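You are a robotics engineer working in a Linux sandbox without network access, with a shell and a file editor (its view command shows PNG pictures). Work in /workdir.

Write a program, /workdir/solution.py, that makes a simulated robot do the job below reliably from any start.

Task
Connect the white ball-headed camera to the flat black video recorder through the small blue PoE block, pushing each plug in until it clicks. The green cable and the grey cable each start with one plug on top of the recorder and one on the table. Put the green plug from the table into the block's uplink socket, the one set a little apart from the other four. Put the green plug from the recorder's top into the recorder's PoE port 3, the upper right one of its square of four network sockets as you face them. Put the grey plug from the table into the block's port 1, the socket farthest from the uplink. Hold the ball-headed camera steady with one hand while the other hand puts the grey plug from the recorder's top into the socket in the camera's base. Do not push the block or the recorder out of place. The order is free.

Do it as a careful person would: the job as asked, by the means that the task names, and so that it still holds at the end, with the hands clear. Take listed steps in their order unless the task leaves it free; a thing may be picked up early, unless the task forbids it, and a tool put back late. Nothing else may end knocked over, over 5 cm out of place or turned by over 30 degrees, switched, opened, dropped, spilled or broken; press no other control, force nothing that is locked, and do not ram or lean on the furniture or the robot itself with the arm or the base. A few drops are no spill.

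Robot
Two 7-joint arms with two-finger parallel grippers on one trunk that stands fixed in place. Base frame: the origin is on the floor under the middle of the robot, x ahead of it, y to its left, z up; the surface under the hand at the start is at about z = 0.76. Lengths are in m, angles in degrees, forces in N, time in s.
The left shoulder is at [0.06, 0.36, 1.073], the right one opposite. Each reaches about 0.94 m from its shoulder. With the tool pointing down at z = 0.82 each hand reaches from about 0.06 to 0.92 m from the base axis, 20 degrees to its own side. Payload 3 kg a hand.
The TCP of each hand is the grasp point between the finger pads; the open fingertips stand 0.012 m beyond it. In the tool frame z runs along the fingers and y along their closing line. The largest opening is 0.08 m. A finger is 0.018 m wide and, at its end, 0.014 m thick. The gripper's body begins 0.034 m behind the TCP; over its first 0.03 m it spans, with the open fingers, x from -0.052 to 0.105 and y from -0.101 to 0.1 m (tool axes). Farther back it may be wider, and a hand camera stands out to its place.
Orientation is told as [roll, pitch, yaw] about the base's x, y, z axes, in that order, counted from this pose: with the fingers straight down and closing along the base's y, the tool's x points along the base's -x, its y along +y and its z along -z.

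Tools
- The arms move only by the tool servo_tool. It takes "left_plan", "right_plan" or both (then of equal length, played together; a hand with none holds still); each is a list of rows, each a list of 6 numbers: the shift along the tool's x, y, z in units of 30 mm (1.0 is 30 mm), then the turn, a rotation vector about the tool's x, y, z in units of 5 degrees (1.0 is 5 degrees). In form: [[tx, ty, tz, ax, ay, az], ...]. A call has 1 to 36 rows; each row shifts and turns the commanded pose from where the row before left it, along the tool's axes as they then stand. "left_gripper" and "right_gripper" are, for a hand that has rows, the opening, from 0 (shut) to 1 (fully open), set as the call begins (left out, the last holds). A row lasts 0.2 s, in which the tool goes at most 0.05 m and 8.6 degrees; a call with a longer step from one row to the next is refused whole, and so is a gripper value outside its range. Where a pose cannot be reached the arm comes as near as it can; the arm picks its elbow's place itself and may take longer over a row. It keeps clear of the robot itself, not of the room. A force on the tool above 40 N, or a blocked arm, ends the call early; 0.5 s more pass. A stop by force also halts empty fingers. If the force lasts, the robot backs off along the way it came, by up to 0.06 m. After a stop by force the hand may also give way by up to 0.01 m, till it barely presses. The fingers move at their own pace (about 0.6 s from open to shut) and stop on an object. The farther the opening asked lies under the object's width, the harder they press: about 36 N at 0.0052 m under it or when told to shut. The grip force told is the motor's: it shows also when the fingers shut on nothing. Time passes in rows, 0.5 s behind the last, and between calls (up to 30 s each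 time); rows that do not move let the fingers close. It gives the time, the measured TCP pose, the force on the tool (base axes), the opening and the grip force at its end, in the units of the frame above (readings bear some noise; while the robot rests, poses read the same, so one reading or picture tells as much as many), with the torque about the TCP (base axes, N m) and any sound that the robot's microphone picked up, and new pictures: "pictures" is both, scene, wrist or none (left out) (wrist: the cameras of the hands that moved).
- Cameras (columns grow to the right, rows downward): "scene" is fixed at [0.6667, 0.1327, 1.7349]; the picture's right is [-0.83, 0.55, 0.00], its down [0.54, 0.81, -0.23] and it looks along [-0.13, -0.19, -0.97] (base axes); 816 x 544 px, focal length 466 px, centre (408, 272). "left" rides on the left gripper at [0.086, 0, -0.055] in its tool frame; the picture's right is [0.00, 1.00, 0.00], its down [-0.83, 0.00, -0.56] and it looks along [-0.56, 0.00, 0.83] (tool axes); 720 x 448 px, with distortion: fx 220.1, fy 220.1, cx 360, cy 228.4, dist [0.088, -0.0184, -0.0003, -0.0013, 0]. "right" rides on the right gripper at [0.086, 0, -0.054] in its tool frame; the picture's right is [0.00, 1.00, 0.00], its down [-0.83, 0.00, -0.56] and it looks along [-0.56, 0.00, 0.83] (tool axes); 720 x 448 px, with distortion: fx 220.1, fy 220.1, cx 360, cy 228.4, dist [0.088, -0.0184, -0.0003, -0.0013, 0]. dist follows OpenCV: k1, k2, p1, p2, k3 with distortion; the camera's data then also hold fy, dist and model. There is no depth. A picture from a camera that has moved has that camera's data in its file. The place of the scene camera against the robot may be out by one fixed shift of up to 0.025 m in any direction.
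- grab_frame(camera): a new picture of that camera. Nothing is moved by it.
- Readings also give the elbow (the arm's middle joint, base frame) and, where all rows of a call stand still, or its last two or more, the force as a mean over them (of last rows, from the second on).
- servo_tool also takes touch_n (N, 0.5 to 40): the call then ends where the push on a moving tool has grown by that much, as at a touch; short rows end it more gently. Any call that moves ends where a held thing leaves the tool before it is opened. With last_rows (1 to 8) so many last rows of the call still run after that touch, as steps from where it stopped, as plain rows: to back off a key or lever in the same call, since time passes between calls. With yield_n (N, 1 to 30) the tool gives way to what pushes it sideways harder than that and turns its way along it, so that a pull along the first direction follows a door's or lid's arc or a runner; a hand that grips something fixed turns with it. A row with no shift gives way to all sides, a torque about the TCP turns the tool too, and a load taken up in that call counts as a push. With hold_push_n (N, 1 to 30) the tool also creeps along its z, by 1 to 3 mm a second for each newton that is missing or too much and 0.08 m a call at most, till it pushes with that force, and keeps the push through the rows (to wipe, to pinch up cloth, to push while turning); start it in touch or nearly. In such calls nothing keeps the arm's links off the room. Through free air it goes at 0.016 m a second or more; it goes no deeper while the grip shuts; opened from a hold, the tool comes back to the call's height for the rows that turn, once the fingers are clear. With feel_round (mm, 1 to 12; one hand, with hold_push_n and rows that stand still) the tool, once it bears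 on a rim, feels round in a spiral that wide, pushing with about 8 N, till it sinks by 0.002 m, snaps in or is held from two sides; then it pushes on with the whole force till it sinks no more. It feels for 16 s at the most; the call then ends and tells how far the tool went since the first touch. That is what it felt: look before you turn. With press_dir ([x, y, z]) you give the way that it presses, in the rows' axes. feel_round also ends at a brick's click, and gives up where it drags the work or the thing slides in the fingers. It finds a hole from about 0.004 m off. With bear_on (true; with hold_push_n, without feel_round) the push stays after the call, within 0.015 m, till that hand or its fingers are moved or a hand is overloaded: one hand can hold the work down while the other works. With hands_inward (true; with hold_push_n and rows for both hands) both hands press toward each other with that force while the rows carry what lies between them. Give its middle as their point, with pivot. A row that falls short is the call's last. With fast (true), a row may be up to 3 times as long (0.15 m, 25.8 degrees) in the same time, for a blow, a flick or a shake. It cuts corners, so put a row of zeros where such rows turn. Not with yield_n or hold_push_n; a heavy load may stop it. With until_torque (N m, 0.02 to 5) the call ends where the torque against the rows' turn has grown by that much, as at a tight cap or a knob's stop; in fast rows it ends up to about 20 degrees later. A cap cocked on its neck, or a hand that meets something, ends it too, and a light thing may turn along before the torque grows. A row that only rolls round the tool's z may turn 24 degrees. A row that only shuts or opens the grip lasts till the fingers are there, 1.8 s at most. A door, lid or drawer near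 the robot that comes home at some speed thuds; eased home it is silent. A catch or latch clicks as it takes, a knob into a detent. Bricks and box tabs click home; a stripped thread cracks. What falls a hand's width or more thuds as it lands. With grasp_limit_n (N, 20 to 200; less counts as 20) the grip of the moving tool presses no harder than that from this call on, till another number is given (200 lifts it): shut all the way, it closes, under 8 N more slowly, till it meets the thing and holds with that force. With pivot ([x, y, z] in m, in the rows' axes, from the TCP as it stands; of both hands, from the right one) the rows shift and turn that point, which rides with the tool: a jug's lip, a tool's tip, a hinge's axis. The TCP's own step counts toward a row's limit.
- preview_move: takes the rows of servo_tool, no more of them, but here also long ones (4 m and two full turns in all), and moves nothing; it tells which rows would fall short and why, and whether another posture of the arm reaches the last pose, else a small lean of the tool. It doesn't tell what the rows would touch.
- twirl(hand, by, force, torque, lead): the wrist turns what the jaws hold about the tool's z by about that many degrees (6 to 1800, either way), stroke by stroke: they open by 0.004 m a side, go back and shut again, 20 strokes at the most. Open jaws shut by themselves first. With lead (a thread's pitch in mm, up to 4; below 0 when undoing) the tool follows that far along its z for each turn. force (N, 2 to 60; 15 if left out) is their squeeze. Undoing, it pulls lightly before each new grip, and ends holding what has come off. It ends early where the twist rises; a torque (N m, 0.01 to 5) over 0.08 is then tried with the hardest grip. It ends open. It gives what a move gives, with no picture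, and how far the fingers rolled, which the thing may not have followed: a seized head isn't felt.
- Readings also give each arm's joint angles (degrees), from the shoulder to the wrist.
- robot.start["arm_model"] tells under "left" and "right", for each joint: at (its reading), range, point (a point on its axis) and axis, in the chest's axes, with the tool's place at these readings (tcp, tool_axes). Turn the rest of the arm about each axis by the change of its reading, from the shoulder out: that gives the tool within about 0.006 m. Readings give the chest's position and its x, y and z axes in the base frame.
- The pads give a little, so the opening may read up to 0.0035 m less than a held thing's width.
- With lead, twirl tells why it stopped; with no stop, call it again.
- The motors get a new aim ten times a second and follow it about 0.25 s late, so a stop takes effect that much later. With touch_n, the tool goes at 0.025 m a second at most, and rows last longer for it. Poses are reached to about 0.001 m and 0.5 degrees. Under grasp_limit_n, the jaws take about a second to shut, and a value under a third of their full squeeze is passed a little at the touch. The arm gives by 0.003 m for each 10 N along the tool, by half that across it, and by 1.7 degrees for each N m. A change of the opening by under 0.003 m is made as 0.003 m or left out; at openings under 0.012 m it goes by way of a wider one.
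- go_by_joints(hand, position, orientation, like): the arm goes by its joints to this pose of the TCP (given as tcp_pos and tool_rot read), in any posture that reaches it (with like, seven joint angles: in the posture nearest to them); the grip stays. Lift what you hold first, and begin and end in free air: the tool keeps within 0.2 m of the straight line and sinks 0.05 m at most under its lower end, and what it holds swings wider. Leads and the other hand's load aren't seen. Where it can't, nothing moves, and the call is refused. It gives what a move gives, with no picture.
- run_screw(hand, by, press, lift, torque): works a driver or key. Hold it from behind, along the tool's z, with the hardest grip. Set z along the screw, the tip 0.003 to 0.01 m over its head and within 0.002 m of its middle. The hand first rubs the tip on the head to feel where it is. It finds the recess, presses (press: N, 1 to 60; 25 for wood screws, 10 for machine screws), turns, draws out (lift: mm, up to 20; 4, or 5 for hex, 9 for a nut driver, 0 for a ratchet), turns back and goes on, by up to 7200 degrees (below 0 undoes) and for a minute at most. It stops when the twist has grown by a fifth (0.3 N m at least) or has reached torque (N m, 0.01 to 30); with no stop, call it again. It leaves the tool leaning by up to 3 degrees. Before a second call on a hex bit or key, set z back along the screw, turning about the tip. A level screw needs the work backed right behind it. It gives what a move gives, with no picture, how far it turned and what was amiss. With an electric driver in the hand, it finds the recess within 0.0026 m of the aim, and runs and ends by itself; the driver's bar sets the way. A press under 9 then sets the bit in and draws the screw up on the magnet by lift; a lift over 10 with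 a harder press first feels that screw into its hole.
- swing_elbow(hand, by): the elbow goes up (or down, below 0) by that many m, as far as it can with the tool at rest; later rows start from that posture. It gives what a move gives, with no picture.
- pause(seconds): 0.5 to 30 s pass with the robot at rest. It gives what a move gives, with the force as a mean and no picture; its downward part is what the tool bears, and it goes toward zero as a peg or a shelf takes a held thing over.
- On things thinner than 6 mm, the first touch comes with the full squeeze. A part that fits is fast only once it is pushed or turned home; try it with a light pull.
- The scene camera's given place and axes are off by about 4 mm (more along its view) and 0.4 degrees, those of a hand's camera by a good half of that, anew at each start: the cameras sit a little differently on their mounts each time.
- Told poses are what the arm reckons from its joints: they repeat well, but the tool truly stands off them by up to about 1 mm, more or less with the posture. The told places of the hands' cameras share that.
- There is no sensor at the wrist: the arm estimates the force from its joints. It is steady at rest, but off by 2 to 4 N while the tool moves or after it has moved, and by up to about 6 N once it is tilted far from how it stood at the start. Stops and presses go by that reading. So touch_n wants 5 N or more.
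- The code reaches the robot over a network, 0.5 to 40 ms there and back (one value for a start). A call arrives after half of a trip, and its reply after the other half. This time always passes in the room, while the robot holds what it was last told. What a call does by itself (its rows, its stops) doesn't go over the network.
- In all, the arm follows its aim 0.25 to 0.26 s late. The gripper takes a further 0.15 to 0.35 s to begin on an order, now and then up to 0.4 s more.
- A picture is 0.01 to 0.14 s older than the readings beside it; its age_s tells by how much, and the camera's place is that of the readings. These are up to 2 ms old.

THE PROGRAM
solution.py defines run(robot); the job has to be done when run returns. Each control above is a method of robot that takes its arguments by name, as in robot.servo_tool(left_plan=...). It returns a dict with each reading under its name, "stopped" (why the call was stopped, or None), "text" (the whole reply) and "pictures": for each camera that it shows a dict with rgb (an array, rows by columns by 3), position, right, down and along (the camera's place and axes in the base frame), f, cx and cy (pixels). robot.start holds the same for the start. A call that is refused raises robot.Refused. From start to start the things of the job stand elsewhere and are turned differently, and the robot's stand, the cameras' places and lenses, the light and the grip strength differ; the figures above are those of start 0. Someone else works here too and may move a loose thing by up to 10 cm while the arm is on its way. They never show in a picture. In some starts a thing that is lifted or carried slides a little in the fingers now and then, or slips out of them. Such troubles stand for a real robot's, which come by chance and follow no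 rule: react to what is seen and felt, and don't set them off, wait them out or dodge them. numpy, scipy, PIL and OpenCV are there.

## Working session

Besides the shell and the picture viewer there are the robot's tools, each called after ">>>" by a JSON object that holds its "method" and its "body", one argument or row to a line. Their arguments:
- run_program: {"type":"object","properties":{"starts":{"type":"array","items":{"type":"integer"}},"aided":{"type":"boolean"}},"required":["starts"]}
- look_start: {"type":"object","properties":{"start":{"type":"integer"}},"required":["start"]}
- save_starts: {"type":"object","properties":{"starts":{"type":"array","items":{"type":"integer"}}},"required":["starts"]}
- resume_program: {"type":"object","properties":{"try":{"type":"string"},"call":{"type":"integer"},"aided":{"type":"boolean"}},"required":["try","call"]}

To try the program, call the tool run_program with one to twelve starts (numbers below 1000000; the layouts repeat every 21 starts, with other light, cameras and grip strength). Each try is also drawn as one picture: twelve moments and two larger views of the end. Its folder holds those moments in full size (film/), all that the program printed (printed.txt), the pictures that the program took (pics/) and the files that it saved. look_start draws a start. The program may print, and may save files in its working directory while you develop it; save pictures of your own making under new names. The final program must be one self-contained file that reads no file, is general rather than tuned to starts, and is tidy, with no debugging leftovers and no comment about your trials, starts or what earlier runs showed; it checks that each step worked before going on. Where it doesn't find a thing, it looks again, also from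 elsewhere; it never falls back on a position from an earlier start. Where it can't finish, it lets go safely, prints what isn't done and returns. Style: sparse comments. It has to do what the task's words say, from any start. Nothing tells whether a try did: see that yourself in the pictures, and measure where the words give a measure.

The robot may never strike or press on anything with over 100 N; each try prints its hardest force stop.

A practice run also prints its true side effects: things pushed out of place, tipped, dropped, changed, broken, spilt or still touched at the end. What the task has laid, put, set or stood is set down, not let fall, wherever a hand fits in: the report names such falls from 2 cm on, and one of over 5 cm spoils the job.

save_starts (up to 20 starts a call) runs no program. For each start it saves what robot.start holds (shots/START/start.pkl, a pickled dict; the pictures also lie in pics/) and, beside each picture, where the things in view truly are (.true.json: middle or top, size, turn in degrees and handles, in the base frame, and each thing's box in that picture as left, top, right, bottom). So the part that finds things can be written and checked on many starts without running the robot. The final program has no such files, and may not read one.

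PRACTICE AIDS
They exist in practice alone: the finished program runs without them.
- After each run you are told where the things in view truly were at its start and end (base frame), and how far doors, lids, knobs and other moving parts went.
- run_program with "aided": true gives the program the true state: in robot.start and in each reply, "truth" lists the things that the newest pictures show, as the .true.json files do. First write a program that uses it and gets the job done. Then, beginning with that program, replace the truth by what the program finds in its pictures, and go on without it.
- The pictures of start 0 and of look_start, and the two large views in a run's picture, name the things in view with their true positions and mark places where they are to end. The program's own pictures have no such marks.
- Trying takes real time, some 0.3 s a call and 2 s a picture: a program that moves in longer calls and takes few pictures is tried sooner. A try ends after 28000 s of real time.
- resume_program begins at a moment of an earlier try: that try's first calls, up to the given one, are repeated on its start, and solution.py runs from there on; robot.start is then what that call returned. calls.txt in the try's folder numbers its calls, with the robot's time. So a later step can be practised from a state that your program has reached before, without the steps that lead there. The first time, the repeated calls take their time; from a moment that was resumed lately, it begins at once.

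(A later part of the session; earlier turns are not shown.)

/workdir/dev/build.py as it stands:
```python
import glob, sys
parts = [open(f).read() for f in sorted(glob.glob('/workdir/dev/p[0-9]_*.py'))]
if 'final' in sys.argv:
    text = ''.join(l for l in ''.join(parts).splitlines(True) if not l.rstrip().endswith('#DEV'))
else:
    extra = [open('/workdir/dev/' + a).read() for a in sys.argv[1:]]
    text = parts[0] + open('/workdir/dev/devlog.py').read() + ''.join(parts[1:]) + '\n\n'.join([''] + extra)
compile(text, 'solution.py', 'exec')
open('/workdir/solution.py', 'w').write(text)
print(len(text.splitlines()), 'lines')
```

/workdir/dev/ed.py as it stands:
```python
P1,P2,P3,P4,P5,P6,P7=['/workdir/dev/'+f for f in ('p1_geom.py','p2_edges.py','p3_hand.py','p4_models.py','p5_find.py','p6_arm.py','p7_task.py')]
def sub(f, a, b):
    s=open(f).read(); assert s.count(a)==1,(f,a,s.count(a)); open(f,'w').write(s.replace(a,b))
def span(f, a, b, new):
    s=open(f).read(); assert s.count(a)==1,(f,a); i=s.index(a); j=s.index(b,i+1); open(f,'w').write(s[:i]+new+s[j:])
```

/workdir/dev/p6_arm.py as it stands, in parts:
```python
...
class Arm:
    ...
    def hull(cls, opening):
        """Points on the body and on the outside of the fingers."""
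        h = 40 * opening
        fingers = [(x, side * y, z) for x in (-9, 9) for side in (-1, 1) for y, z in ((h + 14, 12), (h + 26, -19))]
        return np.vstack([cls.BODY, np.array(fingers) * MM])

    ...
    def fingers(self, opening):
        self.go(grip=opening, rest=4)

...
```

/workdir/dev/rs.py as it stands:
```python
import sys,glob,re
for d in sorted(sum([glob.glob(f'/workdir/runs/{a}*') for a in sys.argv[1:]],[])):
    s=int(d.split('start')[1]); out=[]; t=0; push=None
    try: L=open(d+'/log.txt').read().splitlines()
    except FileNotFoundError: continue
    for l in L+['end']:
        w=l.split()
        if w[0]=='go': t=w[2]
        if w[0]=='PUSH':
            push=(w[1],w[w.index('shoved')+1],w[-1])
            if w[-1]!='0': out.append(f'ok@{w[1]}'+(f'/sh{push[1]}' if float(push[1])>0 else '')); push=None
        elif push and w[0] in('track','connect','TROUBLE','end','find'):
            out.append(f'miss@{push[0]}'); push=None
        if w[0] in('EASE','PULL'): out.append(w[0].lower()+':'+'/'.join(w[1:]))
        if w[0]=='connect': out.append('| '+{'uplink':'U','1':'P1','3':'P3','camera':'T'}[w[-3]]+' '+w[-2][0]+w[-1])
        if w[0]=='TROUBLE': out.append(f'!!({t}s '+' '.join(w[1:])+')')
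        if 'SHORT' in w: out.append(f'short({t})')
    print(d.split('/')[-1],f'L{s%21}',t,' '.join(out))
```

```bash
cd /workdir; python3 dev/rs.py 026 | cut -c1-600; grep -E "^(connect|TROUBLE|held|grip|grasp|draw|room|pick|plug grey|PIC.*first grey)" runs/026_start11/log.txt | tail -42 | cut -c1-170; grep -B12 -m1 TROUBLE runs/026_start16/log.txt | grep -v ^go | cut -c1-170
```

```text
026_start11 L11 374.4 | U l14 ease:14.6/1 miss@16 | P1 l14 ease:15.3/1 miss@16 | P3 r14 ease:14.9/1 miss@16 | T r20 !!(198.6s the fingers did not close on the cord) | T r20 !!(237.0s the fingers did not close on the cord) | T r20 !!(274.4s the fingers did not close on the cord) | T r20 ease:13.9/1 miss@16
026_start12 L12 261.5 | U l26 ease:14.6/1 miss@16 | P1 l21 ease:14.5/1 miss@16 | P3 r14 ease:15.1/1 miss@16 | T r20 ease:14.5/1 miss@16
026_start16 L16 345.0 | U l14 ease:15.2/1 miss@16 | P1 l14 ease:13.3/1 miss@16 | P3 r14 ease:14.6/1 miss@16 | T r20 !!(215.9s the plug sits badly in the fingers) short(238.6) | T r20 ease:14.0/0 ok@16
026_start7 L7 259.6 | U l14 ease:14.5/1 miss@16 | P1 l14 ease:13.4/1 miss@16 | P3 r14 ease:14.3/1 miss@16 | T r20 ease:14.7/1 miss@16
plug grey [879.39 298.77 764.98 -1.5 -0. 0. ] 0.84
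plug grey [825.63 -56.86 765.05 38.15 -0. 0. ] 0.77
plug grey [ 717.88 -178.89 811.91 -1.12 -0. -0. ] 0.91
connect the grey plug from the recorder in the camera right 20
PIC 34 right [('first grey plug', [720, -180, 812], 0, 89)]
pick [ 719.31 -179.92 810.7 0.16 -0. 0. ] 0.91 grey
draw [ 643.63 -183.06 810.7 9.16 -0. 0. ] 20 [-115.91 31.06 0. 0. -0. 0. ] 0.181
TROUBLE the fingers did not close on the cord
plug grey [878.36 298.72 765.03 -1.38 -0. 0. ] 0.84
plug grey [826.09 -56.75 764.98 37.62 -0. 0. ] 0.79
plug grey [ 717.97 -178.76 811.93 -0.97 -0. -0. ] 0.91
connect the grey plug from the recorder in the camera right 20
PIC 38 right [('first grey plug', [720, -180, 812], 0, 89)]
pick [ 718.83 -179.95 810.79 0.04 -0. -0. ] 0.91 grey
draw [ 643.21 -183.34 810.79 12.04 -0. 0. ] 20 [-115.91 31.06 0. 0. -0. 0. ] 0.181
TROUBLE the fingers did not close on the cord
plug grey [879.21 298.57 764.98 -0.88 -0. 0. ] 0.84
plug grey [827.2 -57.09 764.97 37.81 -0. 0. ] 0.79
plug grey [ 717.88 -178.68 811.9 -1.04 -0. -0. ] 0.91
connect the grey plug from the recorder in the camera right 20
PIC 42 right [('first grey plug', [720, -180, 812], 0, 89)]
pick [ 718.92 -179.88 810.86 0.19 -0. -0. ] 0.91 grey
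draw [ 643.24 -183.05 810.86 9.19 -0. 0. ] 20 [-115.91 31.06 0. 0. -0. 0. ] 0.182
TROUBLE the fingers did not close on the cord
plug grey [879.34 298.7 765.06 -1.76 -0. 0. ] 0.83
plug grey [ 718.04 -178.84 811.93 -0.51 -0. -0. ] 0.91
connect the grey plug from the recorder in the camera right 20
PIC 46 right [('first grey plug', [720, -180, 812], 0, 89)]
pick [ 718.96 -180. 810.84 0.18 -0. -0. ] 0.91 grey
room 0 20 3.0
grasp 20
PIC 47 right [('third poe port', [675, -244, 791], 35, 90), ('first grey plug', [720, -180, 812], 0, 89)]
held [ 0.03 -0.1 0.71 -0.03 -0.45 -0. ] nose [ 0.03 -0.12 0.53] 0.69 1.0
grip 15 -5.3 4.5 -4.5
PIC 49 right [('first grey plug', [565, -5, 809], 0, 93), ('camera port', [616, 20, 771], 0, 90)]
held [-0.02 0.07 0.52 0.02 3.63 -0. ] nose [-0.06 0.08 1.94] 0.69 1.0
PIC 50 right [('first grey plug', [564, 45, 808], 0, 90), ('camera port', [616, 20, 771], 0, 90)]
held [-0. -0.02 0.06 -0. -0.1 -0. ] nose [-0. -0.02 0.02] 0.71 1.0
grip 15 -1.8 4.6 -4.3
PIC 51 right [('first grey plug', [573, 20, 770], 1, 89), ('camera port', [616, 20, 771], 0, 90)]
held [ 0.02 0. 0.5 -0. -1.23 -0. ] nose [0.02 0. 0.02] 0.65 0.86
grip 15 -3.0 4.6 -5.1
hold [620.33 20.4 759.98 0.1 0. 0. ] 0.97 20
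PIC 37 right [('first grey plug', [517, -5, 808], -1, 112), ('camera port', [566, 19, 771], 0, 90)]
held [-0.08 -0.1 0.96 0.02 19.97 -0.01] nose [-1.43 -0.09 8.65] 0.78 0.86
PIC 38 right [('first grey plug', [518, 45, 799], 0, 108), ('camera port', [566, 19, 771], 0, 90)]
held [ 0.05 0.05 -1.5 0.01 1.83 -0. ] nose [ 0.04 0.06 -0.78] 0.8 0.87
track camera [556.52 18.8 770.67 0.03 -0.15 -0.03] 0.88 2
grip 15 15.8 4.7 0.6
TROUBLE the plug sits badly in the fingers
```

```bash
cd /workdir; python3 - <<'E'
exec(open('/workdir/dev/ed.py').read())
sub(P6,'''"""Points on the body and on the outside of the fingers."""''','''"""Points on the body and on the outside of the fingers, short of the tips that skim the surface."""''')
sub(P6,"((h + 14, 12), (h + 26, -19))","((h + 14, 6), (h + 26, -19))")
E
python3 dev/build.py; cp dev/p*.py dev/bak/
```

```text
1225 lines
```

>>> {"method": "run_program", "body": {
  "starts": [72,73,74,75,76,77,78,79,84,85,86,88],
  "aided": true
}}

```text
start 72: the program ran to its end; ended at 237 s after 123 calls; force stops 0; side effects: none; picture: runs/027_start72/film.png
truly, at the start (base frame, m): second green network plug middle [0.77, 0.18, 0.765], turned -90.0 degrees; poe block uplink port middle [0.893, 0.209, 0.774], turned -90.0 degrees; first green network plug middle [0.742, -0.306, 0.813], turned -55.0 degrees; third poe port middle [0.675, -0.244, 0.791], turned -55.0 degrees; second grey network plug middle [0.74, 0.29, 0.765], turned -90.0 degrees; first poe block port middle [0.893, 0.299, 0.774], turned -90.0 degrees; turret camera middle [0.66, 0.02, 0.776], turned -90.0 degrees; first grey network plug middle [0.72, -0.18, 0.812], turned -90.0 degrees; turret camera network port middle [0.616, 0.02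, 0.771], turned -90.0 degrees; turret camera head middle [0.667, 0.02, 0.817], turned to -0.0 degrees (shut 0.0, open 60.0); recorder poe adapter lead middle [0.591, 0.368, 0.765]; camera adapter lead middle [0.64, 0.373, 0.771]; first grey network plug latch middle [0.734, -0.18, 0.816], turned to -0.0 degrees (shut 0.0, open 8.0); recorder poe power plug middle [0.55, 0.41, 0.765], turned 180.0 degrees; camera power plug middle [0.72, 0.39, 0.765], turned 180.0 degrees; grey network cable middle [0.67, 0.0, 0.768]
truly, at the end (base frame, m): second green network plug middle [0.875, 0.209, 0.773], turned -90.0 degrees; first green network plug middle [0.661, -0.254, 0.79], turned -55.0 degrees; third poe port middle [0.675, -0.244, 0.791], turned -55.0 degrees; second grey network plug middle [0.876, 0.299, 0.773], turned -90.0 degrees; first poe block port middle [0.894, 0.299, 0.774], turned -90.0 degrees; turret camera middle [0.66, 0.02, 0.776], turned -90.0 degrees; first grey network plug middle [0.598, 0.02, 0.77], turned -90.0 degrees; turret camera network port middle [0.616, 0.02, 0.771], turned -90.0 degrees; recorder poe power plug middle [0.55, 0.41, 0.765], turned 180.0 degrees; first left outlet switch middle [0.586, 0.54, 0.801], turned to 12.0 degrees (shut -12.0, open 12.0); recorder poe adapter middle [0.63, 0.524, 0.809], turned -90.0 degrees; recorder poe adapter lead middle [0.591, 0.368, 0.765]; camera adapter lead middle [0.64, 0.373, 0.771]; camera power plug middle [0.72, 0.39, 0.765], turned 180.0 degrees; second left outlet switch middle [0.726, 0.54, 0.801], turned to 12.0 degrees (shut -12.0, open 12.0); camera adapter middle [0.77, 0.528, 0.805], turned -90.0 degrees
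truly, parts that move: turret camera head turns from 0 (shut) to 60 (open) degrees: -0 at the start, -0.1 to -0 on the way, -0.1 at the end; first grey network plug latch turns from 0 (shut) to 8 (open) degrees: -0 at the start, -0 to -0 on the way, -0 at the end; first green network plug latch turns from 0 (shut) to 8 (open) degrees: -0 at the start, -0 to -0 on the way, -0 at the end; second grey network plug latch turns from 0 (shut) to 8 (open) degrees: -0 at the start, -0 to -0 on the way, -0 at the end; second green network plug latch turns from 0 (shut) to 8 (open) degrees: -0 at the start, -0 to -0 on the way, -0 at the end; first blue network plug latch turns from 0 (shut) to 8 (open) degrees: -0 at the start, -0 to -0 on the way, -0 at the end; second blue network plug latch turns from 0 (shut) to 8 (open) degrees: -0 at the start, -0 to -0 on the way, -0 at the end; first left outlet switch turns from -12 (shut) to 12 (open) degrees: 12 at the start, 12 to 12 on the way, 12 at the end

start 73: the program ran to its end; ended at 248 s after 136 calls; force stops 0; side effects: none; picture: runs/027_start73/film.png
truly, at the start (base frame, m): second green network plug middle [0.72, 0.23, 0.765], turned -90.0 degrees; poe block uplink port middle [0.843, 0.259, 0.774], turned -90.0 degrees; first green network plug middle [0.692, -0.256, 0.813], turned -55.0 degrees; third poe port middle [0.625, -0.194, 0.791], turned -55.0 degrees; second grey network plug middle [0.69, 0.34, 0.765], turned -90.0 degrees; first poe block port middle [0.843, 0.349, 0.774], turned -90.0 degrees; turret camera middle [0.635, 0.083, 0.776], turned -81.0 degrees; first grey network plug middle [0.67, -0.13, 0.812], turned -90.0 degrees; turret camera network port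 middle [0.591, 0.077, 0.771], turned -81.0 degrees; first grey network plug latch middle [0.684, -0.13, 0.816], turned to -0.0 degrees (shut 0.0, open 8.0); first green network plug latch middle [0.702, -0.248, 0.819], turned to -0.0 degrees (shut 0.0, open 8.0); grey network cable middle [0.559, -0.095, 0.769]; recorder poe adapter lead middle [0.541, 0.417, 0.765]; camera adapter lead middle [0.585, 0.427, 0.771]; green network cable middle [0.762, -0.08, 0.789]; video recorder middle [0.804, -0.226, 0.783], turned -55.0 degrees
truly, at the end (base frame, m): second green network plug middle [0.827, 0.259, 0.773], turned -90.0 degrees; first green network plug middle [0.611, -0.204, 0.79], turned -55.0 degrees; third poe port middle [0.625, -0.194, 0.791], turned -55.0 degrees; second grey network plug middle [0.826, 0.349, 0.773], turned -90.0 degrees; turret camera middle [0.636, 0.084, 0.776], turned -81.0 degrees; first grey network plug middle [0.575, 0.074, 0.77], turned -81.0 degrees; turret camera network port middle [0.592, 0.077, 0.771], turned -81.0 degrees; recorder poe power plug middle [0.5, 0.46, 0.765], turned 180.0 degrees; recorder poe adapter lead middle [0.541, 0.417, 0.765]; camera adapter lead middle [0.585, 0.427, 0.771]; recorder poe adapter middle [0.58, 0.574, 0.809], turned -90.0 degrees; first left outlet switch middle [0.536, 0.59, 0.801], turned to 12.0 degrees (shut -12.0, open 12.0); camera power plug middle [0.67, 0.44, 0.766], turned 180.0 degrees; alarm input terminal block middle [0.743, -0.393, 0.791], turned -55.0 degrees; camera adapter middle [0.72, 0.578, 0.805], turned -90.0 degrees; alarm output terminal block middle [0.743, -0.393, 0.777], turned -55.0 degrees
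truly, parts that move: first grey network plug latch turns from 0 (shut) to 8 (open) degrees: -0 at the start, -0 to -0 on the way, -0 at the end; first green network plug latch turns from 0 (shut) to 8 (open) degrees: -0 at the start, -0 to -0 on the way, -0 at the end; turret camera head turns from 0 (shut) to 60 (open) degrees: -0 at the start, -0.1 to -0 on the way, -0.1 at the end; second green network plug latch turns from 0 (shut) to 8 (open) degrees: -0 at the start, -0 to -0 on the way, -0 at the end; second grey network plug latch turns from 0 (shut) to 8 (open) degrees: -0 at the start, -0 to -0 on the way, -0 at the end; first blue network plug latch turns from 0 (shut) to 8 (open) degrees: -0 at the start, -0 to -0 on the way, -0 at the end; second blue network plug latch turns from 0 (shut) to 8 (open) degrees: -0 at the start, -0 to -0 on the way, -0 at the end; first left outlet switch turns from -12 (shut) to 12 (open) degrees: 12 at the start, 12 to 12 on the way, 12 at the end

start 74: the program ran to its end; ended at 248 s after 133 calls; force stops 0; side effects: none; picture: runs/027_start74/film.png
truly, at the start (base frame, m): second green network plug middle [0.77, 0.18, 0.765], turned -90.0 degrees; poe block uplink port middle [0.893, 0.209, 0.774], turned -90.0 degrees; first green network plug middle [0.742, -0.306, 0.813], turned -55.0 degrees; third poe port middle [0.675, -0.244, 0.791], turned -55.0 degrees; second grey network plug middle [0.74, 0.29, 0.765], turned -90.0 degrees; first poe block port middle [0.893, 0.299, 0.774], turned -90.0 degrees; turret camera middle [0.66, 0.02, 0.776], turned -90.0 degrees; first grey network plug middle [0.72, -0.18, 0.812], turned -90.0 degrees; turret camera network port middle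 [0.616, 0.02, 0.771], turned -90.0 degrees; first grey network plug latch middle [0.733, -0.18, 0.816], turned to -0.0 degrees (shut 0.0, open 8.0); first green network plug latch middle [0.752, -0.298, 0.818], turned to -0.0 degrees (shut 0.0, open 8.0); turret camera head middle [0.667, 0.02, 0.817], turned to -0.0 degrees (shut 0.0, open 60.0); grey network cable middle [0.67, 0.0, 0.768]; green network cable middle [0.809, -0.128, 0.79]; recorder poe adapter lead middle [0.591, 0.367, 0.765]; recorder poe power plug middle [0.55, 0.41, 0.765], turned 180.0 degrees
truly, at the end (base frame, m): second green network plug middle [0.878, 0.209, 0.773], turned -90.0 degrees; poe block uplink port middle [0.896, 0.209, 0.774], turned -90.0 degrees; first green network plug middle [0.66, -0.254, 0.79], turned -55.0 degrees; third poe port middle [0.675, -0.244, 0.791], turned -55.0 degrees; second grey network plug middle [0.877, 0.299, 0.773], turned -90.0 degrees; first poe block port middle [0.895, 0.299, 0.774], turned -90.0 degrees; turret camera middle [0.661, 0.021, 0.776], turned -89.0 degrees; first grey network plug middle [0.599, 0.02, 0.77], turned -89.0 degrees; turret camera network port middle [0.616, 0.02, 0.771], turned -89.0 degrees; recorder poe power plug middle [0.55, 0.41, 0.765], turned 180.0 degrees; first left outlet switch middle [0.586, 0.54, 0.801], turned to 12.0 degrees (shut -12.0, open 12.0); recorder poe adapter middle [0.63, 0.524, 0.809], turned -90.0 degrees; recorder poe adapter lead middle [0.591, 0.367, 0.765]; camera adapter lead middle [0.64, 0.373, 0.771]; camera power plug middle [0.72, 0.39, 0.765], turned 180.0 degrees; second left outlet switch middle [0.726, 0.54, 0.801], turned to 12.0 degrees (shut -12.0, open 12.0)
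truly, parts that move: first grey network plug latch turns from 0 (shut) to 8 (open) degrees: -0 at the start, -0 to -0 on the way, -0 at the end; first green network plug latch turns from 0 (shut) to 8 (open) degrees: -0 at the start, -0 to -0 on the way, -0 at the end; turret camera head turns from 0 (shut) to 60 (open) degrees: -0 at the start, -0.1 to -0 on the way, -0.1 at the end; second grey network plug latch turns from 0 (shut) to 8 (open) degrees: -0 at the start, -0 to -0 on the way, -0 at the end; second green network plug latch turns from 0 (shut) to 8 (open) degrees: -0 at the start, -0 to -0 on the way, -0 at the end; first blue network plug latch turns from 0 (shut) to 8 (open) degrees: -0 at the start, -0 to -0 on the way, -0 at the end; second blue network plug latch turns from 0 (shut) to 8 (open) degrees: -0 at the start, -0 to -0 on the way, -0 at the end; first left outlet switch turns from -12 (shut) to 12 (open) degrees: 12 at the start, 12 to 12 on the way, 12 at the end

start 75: the program ran to its end; ended at 1307 s after 604 calls; force stops 0; side effects: grey plug a was not pressed home; picture: runs/027_start75/film.png
truly, at the start (base frame, m): second green network plug middle [0.82, 0.18, 0.765], turned -90.0 degrees; poe block uplink port middle [0.943, 0.209, 0.774], turned -90.0 degrees; first green network plug middle [0.792, -0.306, 0.813], turned -55.0 degrees; third poe port middle [0.725, -0.244, 0.791], turned -55.0 degrees; second grey network plug middle [0.79, 0.29, 0.765], turned -90.0 degrees; first poe block port middle [0.943, 0.299, 0.774], turned -90.0 degrees; turret camera middle [0.71, 0.02, 0.776], turned -90.0 degrees; first grey network plug middle [0.77, -0.18, 0.812], turned -90.0 degrees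; turret camera network port middle [0.666, 0.02, 0.771], turned -90.0 degrees; first grey network plug latch middle [0.783, -0.18, 0.816], turned to -0.0 degrees (shut 0.0, open 8.0); first green network plug latch middle [0.802, -0.298, 0.818], turned to -0.0 degrees (shut 0.0, open 8.0); turret camera head middle [0.717, 0.02, 0.817], turned to -0.0 degrees (shut 0.0, open 60.0); green network cable middle [0.859, -0.128, 0.79]; grey network cable middle [0.72, 0.0, 0.768]; video recorder middle [0.904, -0.276, 0.783], turned -55.0 degrees; alarm input terminal block middle [0.843, -0.443, 0.791], turned -55.0 degrees
truly, at the end (base frame, m): second green network plug middle [0.928, 0.208, 0.773], turned -89.0 degrees; poe block uplink port middle [0.946, 0.208, 0.774], turned -89.0 degrees; first green network plug middle [0.788, -0.304, 0.813], turned -57.0 degrees; third poe port middle [0.725, -0.244, 0.791], turned -55.0 degrees; second grey network plug middle [0.927, 0.298, 0.773], turned -89.0 degrees; first poe block port middle [0.944, 0.298, 0.774], turned -89.0 degrees; turret camera middle [0.71, 0.02, 0.776], turned -90.0 degrees; first grey network plug middle [0.779, -0.176, 0.812], turned -91.0 degrees; turret camera network port middle [0.666, 0.02, 0.771], turned -90.0 degrees; recorder poe power plug middle [0.6, 0.41, 0.765], turned 180.0 degrees; first left outlet switch middle [0.636, 0.54, 0.801], turned to 12.0 degrees (shut -12.0, open 12.0); recorder poe adapter lead middle [0.641, 0.367, 0.765]; recorder poe adapter middle [0.68, 0.524, 0.809], turned -90.0 degrees; camera adapter lead middle [0.69, 0.373, 0.771]; camera power plug middle [0.77, 0.39, 0.765], turned 180.0 degrees; second left outlet switch middle [0.776, 0.54, 0.801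], turned to 12.0 degrees (shut -12.0, open 12.0)
truly, parts that move: first grey network plug latch turns from 0 (shut) to 8 (open) degrees: -0 at the start, -0 to -0 on the way, -0 at the end; first green network plug latch turns from 0 (shut) to 8 (open) degrees: -0 at the start, -0 to -0 on the way, -0 at the end; turret camera head turns from 0 (shut) to 60 (open) degrees: -0 at the start, -0 to -0 on the way, -0 at the end; second grey network plug latch turns from 0 (shut) to 8 (open) degrees: -0 at the start, -0 to -0 on the way, -0 at the end; second green network plug latch turns from 0 (shut) to 8 (open) degrees: -0 at the start, -0 to -0 on the way, -0 at the end; first blue network plug latch turns from 0 (shut) to 8 (open) degrees: -0 at the start, -0 to -0 on the way, -0 at the end; first left outlet switch turns from -12 (shut) to 12 (open) degrees: 12 at the start, 12 to 12 on the way, 12 at the end; second left outlet switch turns from -12 (shut) to 12 (open) degrees: 12 at the start, 12 to 12 on the way, 12 at the end
lug from the recorder in its port 3: the plug or its socket was not found.
Trouble with the grey plug from the recorder in the camera: the plug or its socket was not found.
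Trouble with the green plug from the table in the block's uplink: the plug or its socket was not found.
Trouble with the grey plug from the table in the block's port 1: the plug or its socket was not found.
Trouble with the green plug from the recorder in its port 3: the plug or its socket was not found.
Trouble with the grey plug from the recorder in the camera: the plug or its socket was not found.
Trouble with the green plug from the table in the block's uplink: the plug or its socket was not found.
Trouble with the grey plug from the table in the block's port 1: the plug or its socket was not found.
Trouble with the green plug from the recorder in its port 3: the plug or its socket was not found.
Trouble with the grey plug from the recorder in the camera: the plug or its socket was not found.
Trouble with the green plug from the table in the block's uplink: the plug or its socket was not found.
Trouble with the grey plug from the table in the block's port 1: the plug or its socket was not found.
Trouble with the green plug from the recorder in its port 3: the plug or its socket was not found.
Trouble with the grey plug from the recorder in the camera: the plug or its socket was not found.
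Trouble with the green plug from the table in the block's uplink: the plug or its socket was not found.
Trouble with the grey plug from the table in the block's port 1: the plug or its socket was not found.
Trouble with the green plug from the recorder in its port 3: the plug or its socket was not found.
Trouble with the grey plug from the recorder in the camera: the plug or its socket was not found.
Trouble with the green plug from the table in the block's uplink: the plug or its socket was not found.
Trouble with the grey plug from the table in the block's port 1: the plug or its socket was not found.
Trouble with the green plug from the recorder in its port 3: the plug or its socket was not found.
Trouble with the grey plug from the recorder in the camera: the plug slipped out of the fingers.
Trouble with the green plug from the recorder in its port 3: the plug sits badly in the fingers.
Trouble with the grey plug from the recorder in the camera: the plug or its socket was not found.
NOT done: the green plug from the recorder in its port 3
NOT done: the grey plug from the recorder in the camera

start 76: the program ran to its end; ended at 331 s after 168 calls; force stops 0; side effects: none; picture: runs/027_start76/film.png
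truly, at the start (base frame, m): second green network plug middle [0.77, 0.28, 0.765], turned -90.0 degrees; poe block uplink port middle [0.893, 0.309, 0.774], turned -90.0 degrees; first green network plug middle [0.742, -0.206, 0.813], turned -55.0 degrees; third poe port middle [0.675, -0.144, 0.791], turned -55.0 degrees; second grey network plug middle [0.74, 0.39, 0.765], turned -90.0 degrees; first poe block port middle [0.893, 0.399, 0.774], turned -90.0 degrees; turret camera middle [0.66, 0.12, 0.776], turned -90.0 degrees; first grey network plug middle [0.72, -0.08, 0.812], turned -90.0 degrees; turret camera network port middle [0.616, 0.12, 0.771], turned -90.0 degrees; first grey network plug latch middle [0.733, -0.08, 0.816], turned to -0.0 degrees (shut 0.0, open 8.0); first green network plug latch middle [0.752, -0.198, 0.818], turned to -0.0 degrees (shut 0.0, open 8.0); recorder poe adapter lead middle [0.591, 0.467, 0.765]; camera adapter lead middle [0.64, 0.473, 0.771]; turret camera head middle [0.667, 0.12, 0.817], turned to -0.0 degrees (shut 0.0, open 60.0); recorder poe power plug middle [0.55, 0.51, 0.765], turned 180.0 degrees; second grey network plug latch middle [0.754, 0.39, 0.77], turned to -0.0 degrees (shut 0.0, open 8.0)
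truly, at the end (base frame, m): second green network plug middle [0.878, 0.308, 0.773], turned -89.0 degrees; poe block uplink port middle [0.895, 0.308, 0.774], turned -89.0 degrees; first green network plug middle [0.661, -0.154, 0.79], turned -55.0 degrees; third poe port middle [0.675, -0.144, 0.791], turned -55.0 degrees; second grey network plug middle [0.876, 0.398, 0.773], turned -89.0 degrees; turret camera middle [0.66, 0.12, 0.776], turned -90.0 degrees; first grey network plug middle [0.598, 0.119, 0.77], turned -90.0 degrees; turret camera network port middle [0.616, 0.119, 0.771], turned -90.0 degrees; recorder poe power plug middle [0.55, 0.51, 0.765], turned 180.0 degrees; recorder poe adapter lead middle [0.591, 0.467, 0.765]; camera adapter lead middle [0.64, 0.473, 0.771]; recorder poe adapter middle [0.63, 0.624, 0.809], turned -90.0 degrees; camera lead splitter middle [0.405, -0.66, 0.765], turned -90.0 degrees; camera power lead middle [0.398, -0.681, 0.766]; camera network lead middle [0.37, -0.68, 0.771]; camera power plug middle [0.72, 0.49, 0.765], turned 180.0 degrees
truly, parts that move: first grey network plug latch turns from 0 (shut) to 8 (open) degrees: -0 at the start, -0 to 3 on the way, -0 at the end; first green network plug latch turns from 0 (shut) to 8 (open) degrees: -0 at the start, -0 to -0 on the way, -0 at the end; turret camera head turns from 0 (shut) to 60 (open) degrees: -0 at the start, -0.3 to -0 on the way, -0.2 at the end; second grey network plug latch turns from 0 (shut) to 8 (open) degrees: -0 at the start, -0 to -0 on the way, -0 at the end; second green network plug latch turns from 0 (shut) to 8 (open) degrees: -0 at the start, -0 to -0 on the way, -0 at the end; second blue network plug latch turns from 0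 (shut) to 8 (open) degrees: -0 at the start, -0 to -0 on the way, -0 at the end; first blue network plug latch turns from 0 (shut) to 8 (open) degrees: -0 at the start, -0 to -0 on the way, -0 at the end; recorder power switch turns from -12 (shut) to 12 (open) degrees: -12 at the start, -12 to -12 on the way, -12 at the end
Trouble with the green plug from the table in the block's uplink: the plug sits badly in the fingers.
Trouble with the green plug from the recorder in its port 3: the plug sits badly in the fingers.

start 77: the program ran to its end; ended at 238 s after 123 calls; force stops 0; side effects: none; picture: runs/027_start77/film.png
truly, at the start (base frame, m): second green network plug middle [0.72, 0.18, 0.765], turned -90.0 degrees; poe block uplink port middle [0.843, 0.209, 0.774], turned -90.0 degrees; first green network plug middle [0.692, -0.306, 0.813], turned -55.0 degrees; third poe port middle [0.625, -0.244, 0.791], turned -55.0 degrees; second grey network plug middle [0.69, 0.29, 0.765], turned -90.0 degrees; first poe block port middle [0.843, 0.299, 0.774], turned -90.0 degrees; turret camera middle [0.61, 0.02, 0.776], turned -90.0 degrees; first grey network plug middle [0.67, -0.18, 0.812], turned -90.0 degrees; turret camera network port middle [0.566, 0.02, 0.771], turned -90.0 degrees; first grey network plug latch middle [0.683, -0.18, 0.816], turned to -0.0 degrees (shut 0.0, open 8.0); turret camera head middle [0.617, 0.02, 0.817], turned to -0.0 degrees (shut 0.0, open 60.0); first green network plug latch middle [0.702, -0.298, 0.818], turned to -0.0 degrees (shut 0.0, open 8.0); grey network cable middle [0.62, 0.0, 0.768]; green network cable middle [0.759, -0.128, 0.79]; recorder poe adapter lead middle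 [0.541, 0.367, 0.765]; camera adapter lead middle [0.59, 0.373, 0.771]
truly, at the end (base frame, m): second green network plug middle [0.826, 0.209, 0.773], turned -90.0 degrees; poe block uplink port middle [0.843, 0.209, 0.774], turned -90.0 degrees; first green network plug middle [0.611, -0.254, 0.79], turned -55.0 degrees; third poe port middle [0.625, -0.244, 0.791], turned -55.0 degrees; second grey network plug middle [0.826, 0.299, 0.773], turned -90.0 degrees; turret camera middle [0.61, 0.02, 0.776], turned -90.0 degrees; first grey network plug middle [0.548, 0.021, 0.77], turned -90.0 degrees; turret camera network port middle [0.566, 0.02, 0.771], turned -90.0 degrees; recorder poe power plug middle [0.5, 0.41, 0.765], turned 180.0 degrees; first left outlet switch middle [0.536, 0.54, 0.801], turned to 12.0 degrees (shut -12.0, open 12.0); recorder poe adapter middle [0.58, 0.524, 0.809], turned -90.0 degrees; recorder poe adapter lead middle [0.541, 0.367, 0.765]; camera adapter lead middle [0.59, 0.373, 0.771]; camera power plug middle [0.67, 0.39, 0.765], turned 180.0 degrees; second left outlet switch middle [0.676, 0.54, 0.801], turned to 12.0 degrees (shut -12.0, open 12.0); camera adapter middle [0.72, 0.528, 0.805], turned -90.0 degrees
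truly, parts that move: first grey network plug latch turns from 0 (shut) to 8 (open) degrees: -0 at the start, -0 to -0 on the way, -0 at the end; turret camera head turns from 0 (shut) to 60 (open) degrees: -0 at the start, -0.1 to 0.2 on the way, -0.1 at the end; first green network plug latch turns from 0 (shut) to 8 (open) degrees: -0 at the start, -0 to -0 on the way, -0 at the end; second grey network plug latch turns from 0 (shut) to 8 (open) degrees: -0 at the start, -0 to -0 on the way, -0 at the end; second green network plug latch turns from 0 (shut) to 8 (open) degrees: -0 at the start, -0 to -0 on the way, -0 at the end; first blue network plug latch turns from 0 (shut) to 8 (open) degrees: -0 at the start, -0 to -0 on the way, -0 at the end; second blue network plug latch turns from 0 (shut) to 8 (open) degrees: -0 at the start, -0 to -0 on the way, -0 at the end; second left outlet switch turns from -12 (shut) to 12 (open) degrees: 12 at the start, 12 to 12 on the way, 12 at the end

start 78: the program ran to its end; ended at 324 s after 159 calls; force stops 0; side effects: none; picture: runs/027_start78/film.png
truly, at the start (base frame, m): second green network plug middle [0.77, 0.28, 0.765], turned -90.0 degrees; poe block uplink port middle [0.893, 0.309, 0.774], turned -90.0 degrees; first green network plug middle [0.742, -0.206, 0.813], turned -55.0 degrees; third poe port middle [0.675, -0.144, 0.791], turned -55.0 degrees; second grey network plug middle [0.74, 0.39, 0.765], turned -90.0 degrees; first poe block port middle [0.893, 0.399, 0.774], turned -90.0 degrees; turret camera middle [0.66, 0.12, 0.776], turned -90.0 degrees; first grey network plug middle [0.72, -0.08, 0.812], turned -90.0 degrees; turret camera network port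 middle [0.616, 0.12, 0.771], turned -90.0 degrees; first grey network plug latch middle [0.733, -0.08, 0.816], turned to -0.0 degrees (shut 0.0, open 8.0); first green network plug latch middle [0.752, -0.198, 0.818], turned to -0.0 degrees (shut 0.0, open 8.0); green network cable middle [0.809, -0.028, 0.79]; video recorder middle [0.854, -0.176, 0.783], turned -55.0 degrees; alarm input terminal block middle [0.793, -0.343, 0.791], turned -55.0 degrees; turret camera head middle [0.667, 0.12, 0.817], turned to -0.0 degrees (shut 0.0, open 60.0); alarm output terminal block middle [0.793, -0.343, 0.777], turned -55.0 degrees
truly, at the end (base frame, m): second green network plug middle [0.877, 0.308, 0.773], turned -90.0 degrees; first green network plug middle [0.661, -0.154, 0.79], turned -55.0 degrees; third poe port middle [0.675, -0.144, 0.791], turned -55.0 degrees; second grey network plug middle [0.876, 0.398, 0.773], turned -90.0 degrees; turret camera middle [0.66, 0.121, 0.776], turned -90.0 degrees; first grey network plug middle [0.598, 0.12, 0.77], turned -90.0 degrees; turret camera network port middle [0.616, 0.12, 0.771], turned -90.0 degrees; recorder poe power plug middle [0.55, 0.51, 0.765], turned 180.0 degrees; recorder poe adapter lead middle [0.591, 0.467, 0.765]; camera adapter lead middle [0.64, 0.473, 0.771]; first left outlet switch middle [0.586, 0.64, 0.801], turned to 12.0 degrees (shut -12.0, open 12.0); recorder poe adapter middle [0.63, 0.624, 0.809], turned -90.0 degrees; camera lead splitter middle [0.405, -0.66, 0.765], turned -90.0 degrees; camera power lead middle [0.398, -0.681, 0.766]; camera network lead middle [0.37, -0.68, 0.771]; camera power plug middle [0.72, 0.49, 0.765], turned 180.0 degrees
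truly, parts that move: first grey network plug latch turns from 0 (shut) to 8 (open) degrees: -0 at the start, -0 to 3.9 on the way, -0 at the end; first green network plug latch turns from 0 (shut) to 8 (open) degrees: -0 at the start, -0 to -0 on the way, -0 at the end; turret camera head turns from 0 (shut) to 60 (open) degrees: -0 at the start, -0.3 to -0 on the way, -0.3 at the end; second green network plug latch turns from 0 (shut) to 8 (open) degrees: -0 at the start, -0 to -0 on the way, -0 at the end; second grey network plug latch turns from 0 (shut) to 8 (open) degrees: -0 at the start, -0 to -0 on the way, -0 at the end; first blue network plug latch turns from 0 (shut) to 8 (open) degrees: -0 at the start, -0 to -0 on the way, -0 at the end; second blue network plug latch turns from 0 (shut) to 8 (open) degrees: -0 at the start, -0 to -0 on the way, -0 at the end; first left outlet switch turns from -12 (shut) to 12 (open) degrees: 12 at the start, 12 to 12 on the way, 12 at the end
Trouble with the grey plug from the recorder in the camera: the plug sits badly in the fingers.

start 79: the program ran to its end; ended at 343 s after 171 calls; force stops 0; side effects: none; picture: runs/027_start79/film.png
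truly, at the start (base frame, m): second green network plug middle [0.72, 0.18, 0.765], turned -90.0 degrees; poe block uplink port middle [0.843, 0.209, 0.774], turned -90.0 degrees; first green network plug middle [0.692, -0.306, 0.813], turned -55.0 degrees; second grey network plug middle [0.69, 0.29, 0.765], turned -90.0 degrees; first poe block port middle [0.843, 0.299, 0.774], turned -90.0 degrees; turret camera middle [0.61, 0.02, 0.776], turned -90.0 degrees; first grey network plug middle [0.67, -0.18, 0.812], turned -90.0 degrees; turret camera network port middle [0.566, 0.02, 0.771], turned -90.0 degrees; first green network plug latch middle [0.702, -0.298, 0.818], turned to -0.0 degrees (shut 0.0, open 8.0); first grey network plug latch middle [0.683, -0.18, 0.816], turned to -0.0 degrees (shut 0.0, open 8.0); green network cable middle [0.759, -0.128, 0.79]; video recorder middle [0.804, -0.276, 0.783], turned -55.0 degrees; recorder poe adapter lead middle [0.541, 0.367, 0.765]; camera adapter lead middle [0.59, 0.373, 0.771]; recorder poe power plug middle [0.5, 0.41, 0.765], turned 180.0 degrees; turret camera head middle [0.617, 0.02, 0.817], turned to -0.0 degrees (shut 0.0, open 60.0)
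truly, at the end (base frame, m): second green network plug middle [0.826, 0.208, 0.773], turned -90.0 degrees; first green network plug middle [0.61, -0.254, 0.79], turned -55.0 degrees; third poe port middle [0.625, -0.244, 0.791], turned -55.0 degrees; second grey network plug middle [0.825, 0.298, 0.773], turned -90.0 degrees; turret camera middle [0.611, 0.019, 0.776], turned -90.0 degrees; first grey network plug middle [0.549, 0.019, 0.77], turned -90.0 degrees; turret camera network port middle [0.567, 0.019, 0.771], turned -90.0 degrees; recorder poe power plug middle [0.5, 0.41, 0.765], turned 180.0 degrees; recorder poe adapter middle [0.58, 0.524, 0.809], turned -90.0 degrees; recorder poe adapter lead middle [0.541, 0.367, 0.765]; camera adapter lead middle [0.589, 0.373, 0.771]; camera power plug middle [0.67, 0.39, 0.765], turned 180.0 degrees; second left outlet switch middle [0.676, 0.54, 0.801], turned to 12.0 degrees (shut -12.0, open 12.0); camera adapter middle [0.72, 0.528, 0.805], turned -90.0 degrees; alarm input terminal block middle [0.743, -0.443, 0.791], turned -55.0 degrees; alarm output terminal block middle [0.743, -0.443, 0.777], turned -55.0 degrees
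truly, parts that move: first green network plug latch turns from 0 (shut) to 8 (open) degrees: -0 at the start, -0 to -0 on the way, -0 at the end; first grey network plug latch turns from 0 (shut) to 8 (open) degrees: -0 at the start, -0 to -0 on the way, -0 at the end; turret camera head turns from 0 (shut) to 60 (open) degrees: -0 at the start, -0 to -0 on the way, -0 at the end; second green network plug latch turns from 0 (shut) to 8 (open) degrees: -0 at the start, -0 to -0 on the way, -0 at the end; second grey network plug latch turns from 0 (shut) to 8 (open) degrees: -0 at the start, -0 to -0 on the way, -0 at the end; first blue network plug latch turns from 0 (shut) to 8 (open) degrees: -0 at the start, -0 to -0 on the way, -0 at the end; second blue network plug latch turns from 0 (shut) to 8 (open) degrees: -0 at the start, -0 to -0 on the way, -0 at the end; second left outlet switch turns from -12 (shut) to 12 (open) degrees: 12 at the start, 12 to 12 on the way, 12 at the end
Trouble with the grey plug from the table in the block's port 1: the plug slipped out of the fingers.
Trouble with the grey plug from the recorder in the camera: the plug slipped out of the fingers.
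Trouble with the grey plug from the recorder in the camera: the plug slipped out of the fingers.

start 84: the program ran to its end; ended at 234 s after 123 calls; force stops 0; side effects: none; picture: runs/027_start84/film.png
truly, at the start (base frame, m): second green network plug middle [0.72, 0.13, 0.765], turned -90.0 degrees; poe block uplink port middle [0.843, 0.159, 0.774], turned -90.0 degrees; first green network plug middle [0.691, -0.356, 0.813], turned -55.0 degrees; third poe port middle [0.625, -0.294, 0.791], turned -55.0 degrees; second grey network plug middle [0.691, 0.24, 0.765], turned -90.0 degrees; first poe block port middle [0.843, 0.249, 0.774], turned -90.0 degrees; turret camera middle [0.616, -0.022, 0.776], turned -85.0 degrees; first grey network plug middle [0.67, -0.23, 0.812], turned -90.0 degrees; turret camera network port middle [0.572, -0.026, 0.771], turned -85.0 degrees; camera adapter lead middle [0.584, 0.321, 0.771]; recorder poe adapter lead middle [0.541, 0.317, 0.765]; recorder poe power plug middle [0.5, 0.36, 0.765], turned 180.0 degrees; grey network cable middle [0.56, -0.194, 0.772]; second grey network plug latch middle [0.704, 0.24, 0.77], turned to -0.0 degrees (shut 0.0, open 8.0); camera power plug middle [0.67, 0.34, 0.765], turned 180.0 degrees; recorder poe adapter middle [0.58, 0.474, 0.809], turned -90.0 degrees
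truly, at the end (base frame, m): second green network plug middle [0.828, 0.158, 0.773], turned -90.0 degrees; poe block uplink port middle [0.845, 0.158, 0.774], turned -90.0 degrees; first green network plug middle [0.61, -0.304, 0.79], turned -55.0 degrees; third poe port middle [0.625, -0.294, 0.791], turned -55.0 degrees; second grey network plug middle [0.827, 0.248, 0.773], turned -90.0 degrees; first poe block port middle [0.845, 0.248, 0.774], turned -90.0 degrees; turret camera middle [0.616, -0.022, 0.776], turned -85.0 degrees; first grey network plug middle [0.554, -0.027, 0.77], turned -85.0 degrees; turret camera network port middle [0.572, -0.026, 0.771], turned -85.0 degrees; first left outlet switch middle [0.536, 0.49, 0.801], turned to 12.0 degrees (shut -12.0, open 12.0); recorder poe adapter middle [0.58, 0.474, 0.809], turned -90.0 degrees; recorder poe power plug middle [0.5, 0.36, 0.765], turned 180.0 degrees; recorder poe adapter lead middle [0.541, 0.317, 0.765]; camera adapter lead middle [0.584, 0.321, 0.771]; second left outlet switch middle [0.676, 0.49, 0.801], turned to 12.0 degrees (shut -12.0, open 12.0); camera power plug middle [0.67, 0.34, 0.765], turned 180.0 degrees
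truly, parts that move: second grey network plug latch turns from 0 (shut) to 8 (open) degrees: -0 at the start, -0 to -0 on the way, -0 at the end; second green network plug latch turns from 0 (shut) to 8 (open) degrees: -0 at the start, -0 to -0 on the way, -0 at the end; turret camera head turns from 0 (shut) to 60 (open) degrees: -0 at the start, -0 to -0 on the way, 0 at the end; first grey network plug latch turns from 0 (shut) to 8 (open) degrees: -0 at the start, -0 to -0 on the way, -0 at the end; first green network plug latch turns from 0 (shut) to 8 (open) degrees: -0 at the start, -0 to -0 on the way, -0 at the end; first blue network plug latch turns from 0 (shut) to 8 (open) degrees: -0 at the start, -0 to -0 on the way, -0 at the end; second blue network plug latch turns from 0 (shut) to 8 (open) degrees: -0 at the start, -0 to -0 on the way, -0 at the end; first left outlet switch turns from -12 (shut) to 12 (open) degrees: 12 at the start, 12 to 12 on the way, 12 at the end

start 85: the program ran to its end; ended at 256 s after 145 calls; force stops 0; side effects: none; picture: runs/027_start85/film.png
truly, at the start (base frame, m): second green network plug middle [0.72, 0.13, 0.765], turned -90.0 degrees; poe block uplink port middle [0.843, 0.159, 0.774], turned -90.0 degrees; first green network plug middle [0.692, -0.356, 0.813], turned -55.0 degrees; third poe port middle [0.625, -0.294, 0.791], turned -55.0 degrees; second grey network plug middle [0.69, 0.24, 0.765], turned -90.0 degrees; first poe block port middle [0.843, 0.249, 0.774], turned -90.0 degrees; turret camera middle [0.604, -0.022, 0.776], turned 85.0 degrees; first grey network plug middle [0.67, -0.23, 0.812], turned -90.0 degrees; first grey network plug latch middle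 [0.683, -0.23, 0.817], turned to -0.0 degrees (shut 0.0, open 8.0); first green network plug latch middle [0.702, -0.348, 0.819], turned to -0.0 degrees (shut 0.0, open 8.0); grey network cable middle [0.593, -0.192, 0.78]; camera adapter lead middle [0.588, 0.32, 0.771]; recorder poe adapter lead middle [0.541, 0.318, 0.765]; recorder poe power plug middle [0.5, 0.36, 0.765], turned 180.0 degrees; recorder poe adapter middle [0.58, 0.474, 0.809], turned -90.0 degrees; green network cable middle [0.762, -0.18, 0.789]
truly, at the end (base frame, m): second green network plug middle [0.825, 0.159, 0.773], turned -90.0 degrees; poe block uplink port middle [0.843, 0.159, 0.774], turned -90.0 degrees; first green network plug middle [0.613, -0.3, 0.79], turned -56.0 degrees; third poe port middle [0.627, -0.291, 0.791], turned -56.0 degrees; second grey network plug middle [0.825, 0.249, 0.773], turned -90.0 degrees; first poe block port middle [0.843, 0.249, 0.774], turned -90.0 degrees; turret camera middle [0.603, -0.022, 0.776], turned 84.0 degrees; first grey network plug middle [0.665, -0.028, 0.77], turned 84.0 degrees; first left outlet switch middle [0.536, 0.49, 0.801], turned to 12.0 degrees (shut -12.0, open 12.0); recorder poe adapter middle [0.58, 0.474, 0.809], turned -90.0 degrees; recorder poe power plug middle [0.5, 0.36, 0.765], turned 180.0 degrees; recorder poe adapter lead middle [0.541, 0.318, 0.765]; camera adapter lead middle [0.588, 0.32, 0.771]; second left outlet switch middle [0.676, 0.49, 0.801], turned to 12.0 degrees (shut -12.0, open 12.0); camera power plug middle [0.67, 0.34, 0.765], turned 180.0 degrees; camera adapter middle [0.72, 0.478, 0.805], turned -90.0 degrees
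truly, parts that move: first grey network plug latch turns from 0 (shut) to 8 (open) degrees: -0 at the start, -0 to -0 on the way, -0 at the end; first green network plug latch turns from 0 (shut) to 8 (open) degrees: -0 at the start, -0 to -0 on the way, -0 at the end; second grey network plug latch turns from 0 (shut) to 8 (open) degrees: -0 at the start, -0 to -0 on the way, -0 at the end; second green network plug latch turns from 0 (shut) to 8 (open) degrees: -0 at the start, -0 to -0 on the way, -0 at the end; turret camera head turns from 0 (shut) to 60 (open) degrees: -0 at the start, -0 to 0.3 on the way, 0.3 at the end; first blue network plug latch turns from 0 (shut) to 8 (open) degrees: -0 at the start, -0 to -0 on the way, -0 at the end; second blue network plug latch turns from 0 (shut) to 8 (open) degrees: -0 at the start, -0 to -0 on the way, -0 at the end; second left outlet switch turns from -12 (shut) to 12 (open) degrees: 12 at the start, 12 to 12 on the way, 12 at the end

start 86: the program ran to its end; ended at 236 s after 123 calls; force stops 0; side effects: none; picture: runs/027_start86/film.png
truly, at the start (base frame, m): second green network plug middle [0.72, 0.28, 0.765], turned -90.0 degrees; poe block uplink port middle [0.843, 0.309, 0.774], turned -90.0 degrees; first green network plug middle [0.692, -0.206, 0.813], turned -55.0 degrees; third poe port middle [0.625, -0.144, 0.791], turned -55.0 degrees; second grey network plug middle [0.69, 0.39, 0.765], turned -90.0 degrees; first poe block port middle [0.843, 0.399, 0.774], turned -90.0 degrees; turret camera middle [0.651, 0.135, 0.776], turned -84.0 degrees; first grey network plug middle [0.67, -0.08, 0.812], turned -90.0 degrees; turret camera network port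 middle [0.607, 0.13, 0.771], turned -84.0 degrees; grey network cable middle [0.565, -0.055, 0.769]; first grey network plug latch middle [0.684, -0.08, 0.816], turned to -0.0 degrees (shut 0.0, open 8.0); first green network plug latch middle [0.702, -0.198, 0.819], turned to -0.0 degrees (shut 0.0, open 8.0); turret camera head middle [0.658, 0.136, 0.817], turned to -0.0 degrees (shut 0.0, open 60.0); recorder poe adapter lead middle [0.541, 0.468, 0.765]; camera adapter lead middle [0.587, 0.471, 0.771]; recorder poe power plug middle [0.5, 0.51, 0.765], turned 180.0 degrees
truly, at the end (base frame, m): second green network plug middle [0.826, 0.309, 0.773], turned -90.0 degrees; poe block uplink port middle [0.844, 0.309, 0.774], turned -90.0 degrees; first green network plug middle [0.611, -0.154, 0.79], turned -55.0 degrees; third poe port middle [0.625, -0.144, 0.791], turned -55.0 degrees; second grey network plug middle [0.826, 0.399, 0.773], turned -90.0 degrees; turret camera middle [0.651, 0.135, 0.776], turned -84.0 degrees; first grey network plug middle [0.59, 0.128, 0.77], turned -84.0 degrees; turret camera network port middle [0.607, 0.13, 0.771], turned -84.0 degrees; recorder poe power plug middle [0.5, 0.51, 0.765], turned 180.0 degrees; recorder poe adapter lead middle [0.541, 0.468, 0.765]; camera adapter lead middle [0.587, 0.471, 0.771]; recorder poe adapter middle [0.58, 0.624, 0.809], turned -90.0 degrees; first left outlet switch middle [0.536, 0.64, 0.801], turned to 12.0 degrees (shut -12.0, open 12.0); camera power plug middle [0.67, 0.49, 0.765], turned 180.0 degrees; camera lead splitter middle [0.355, -0.66, 0.765], turned -90.0 degrees; recorder power plug middle [0.7, -0.54, 0.765], turned 0.0 degrees
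truly, parts that move: first grey network plug latch turns from 0 (shut) to 8 (open) degrees: -0 at the start, -0 to -0 on the way, -0 at the end; first green network plug latch turns from 0 (shut) to 8 (open) degrees: -0 at the start, -0 to -0 on the way, -0 at the end; turret camera head turns from 0 (shut) to 60 (open) degrees: -0 at the start, -0 to -0 on the way, -0 at the end; second green network plug latch turns from 0 (shut) to 8 (open) degrees: -0 at the start, -0 to -0 on the way, -0 at the end; first blue network plug latch turns from 0 (shut) to 8 (open) degrees: -0 at the start, -0 to -0 on the way, -0 at the end; second blue network plug latch turns from 0 (shut) to 8 (open) degrees: -0 at the start, -0 to -0 on the way, -0 at the end; second grey network plug latch turns from 0 (shut) to 8 (open) degrees: -0 at the start, -0 to -0 on the way, -0 at the end; second left outlet switch turns from -12 (shut) to 12 (open) degrees: 12 at the start, 12 to 12 on the way, 12 at the end

start 88: the program ran to its end; ended at 588 s after 284 calls; force stops 0; side effects: none; picture: runs/027_start88/film.png
truly, at the start (base frame, m): second green network plug middle [0.82, 0.18, 0.765], turned -90.0 degrees; poe block uplink port middle [0.943, 0.209, 0.774], turned -90.0 degrees; first green network plug middle [0.792, -0.306, 0.813], turned -55.0 degrees; third poe port middle [0.725, -0.244, 0.791], turned -55.0 degrees; second grey network plug middle [0.79, 0.29, 0.765], turned -90.0 degrees; first poe block port middle [0.943, 0.299, 0.774], turned -90.0 degrees; turret camera middle [0.71, 0.02, 0.776], turned -90.0 degrees; first grey network plug middle [0.77, -0.18, 0.812], turned -90.0 degrees; turret camera network port middle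 [0.666, 0.02, 0.771], turned -90.0 degrees; recorder poe adapter lead middle [0.641, 0.367, 0.765]; first grey network plug latch middle [0.783, -0.18, 0.816], turned to -0.0 degrees (shut 0.0, open 8.0); camera adapter lead middle [0.69, 0.373, 0.771]; recorder poe power plug middle [0.6, 0.41, 0.765], turned 180.0 degrees; first green network plug latch middle [0.802, -0.298, 0.818], turned to -0.0 degrees (shut 0.0, open 8.0); turret camera head middle [0.717, 0.02, 0.817], turned to -0.0 degrees (shut 0.0, open 60.0); second grey network plug latch middle [0.804, 0.29, 0.77], turned to -0.0 degrees (shut 0.0, open 8.0)
truly, at the end (base frame, m): second green network plug middle [0.821, 0.182, 0.765], turned -88.0 degrees; poe block uplink port middle [0.951, 0.208, 0.774], turned -87.0 degrees; first green network plug middle [0.71, -0.254, 0.79], turned -55.0 degrees; second grey network plug middle [0.928, 0.297, 0.773], turned -87.0 degrees; first poe block port middle [0.946, 0.298, 0.774], turned -87.0 degrees; turret camera middle [0.71, 0.02, 0.776], turned -90.0 degrees; first grey network plug middle [0.648, 0.02, 0.77], turned -90.0 degrees; turret camera network port middle [0.666, 0.02, 0.771], turned -90.0 degrees; recorder poe power plug middle [0.6, 0.41, 0.765], turned 180.0 degrees; first left outlet switch middle [0.636, 0.54, 0.801], turned to 12.0 degrees (shut -12.0, open 12.0); recorder poe adapter lead middle [0.641, 0.367, 0.765]; recorder poe adapter middle [0.68, 0.524, 0.809], turned -90.0 degrees; camera adapter lead middle [0.69, 0.373, 0.771]; camera power plug middle [0.77, 0.39, 0.765], turned 180.0 degrees; second left outlet switch middle [0.776, 0.54, 0.801], turned to 12.0 degrees (shut -12.0, open 12.0); camera lead splitter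 middle [0.455, -0.76, 0.765], turned -90.0 degrees
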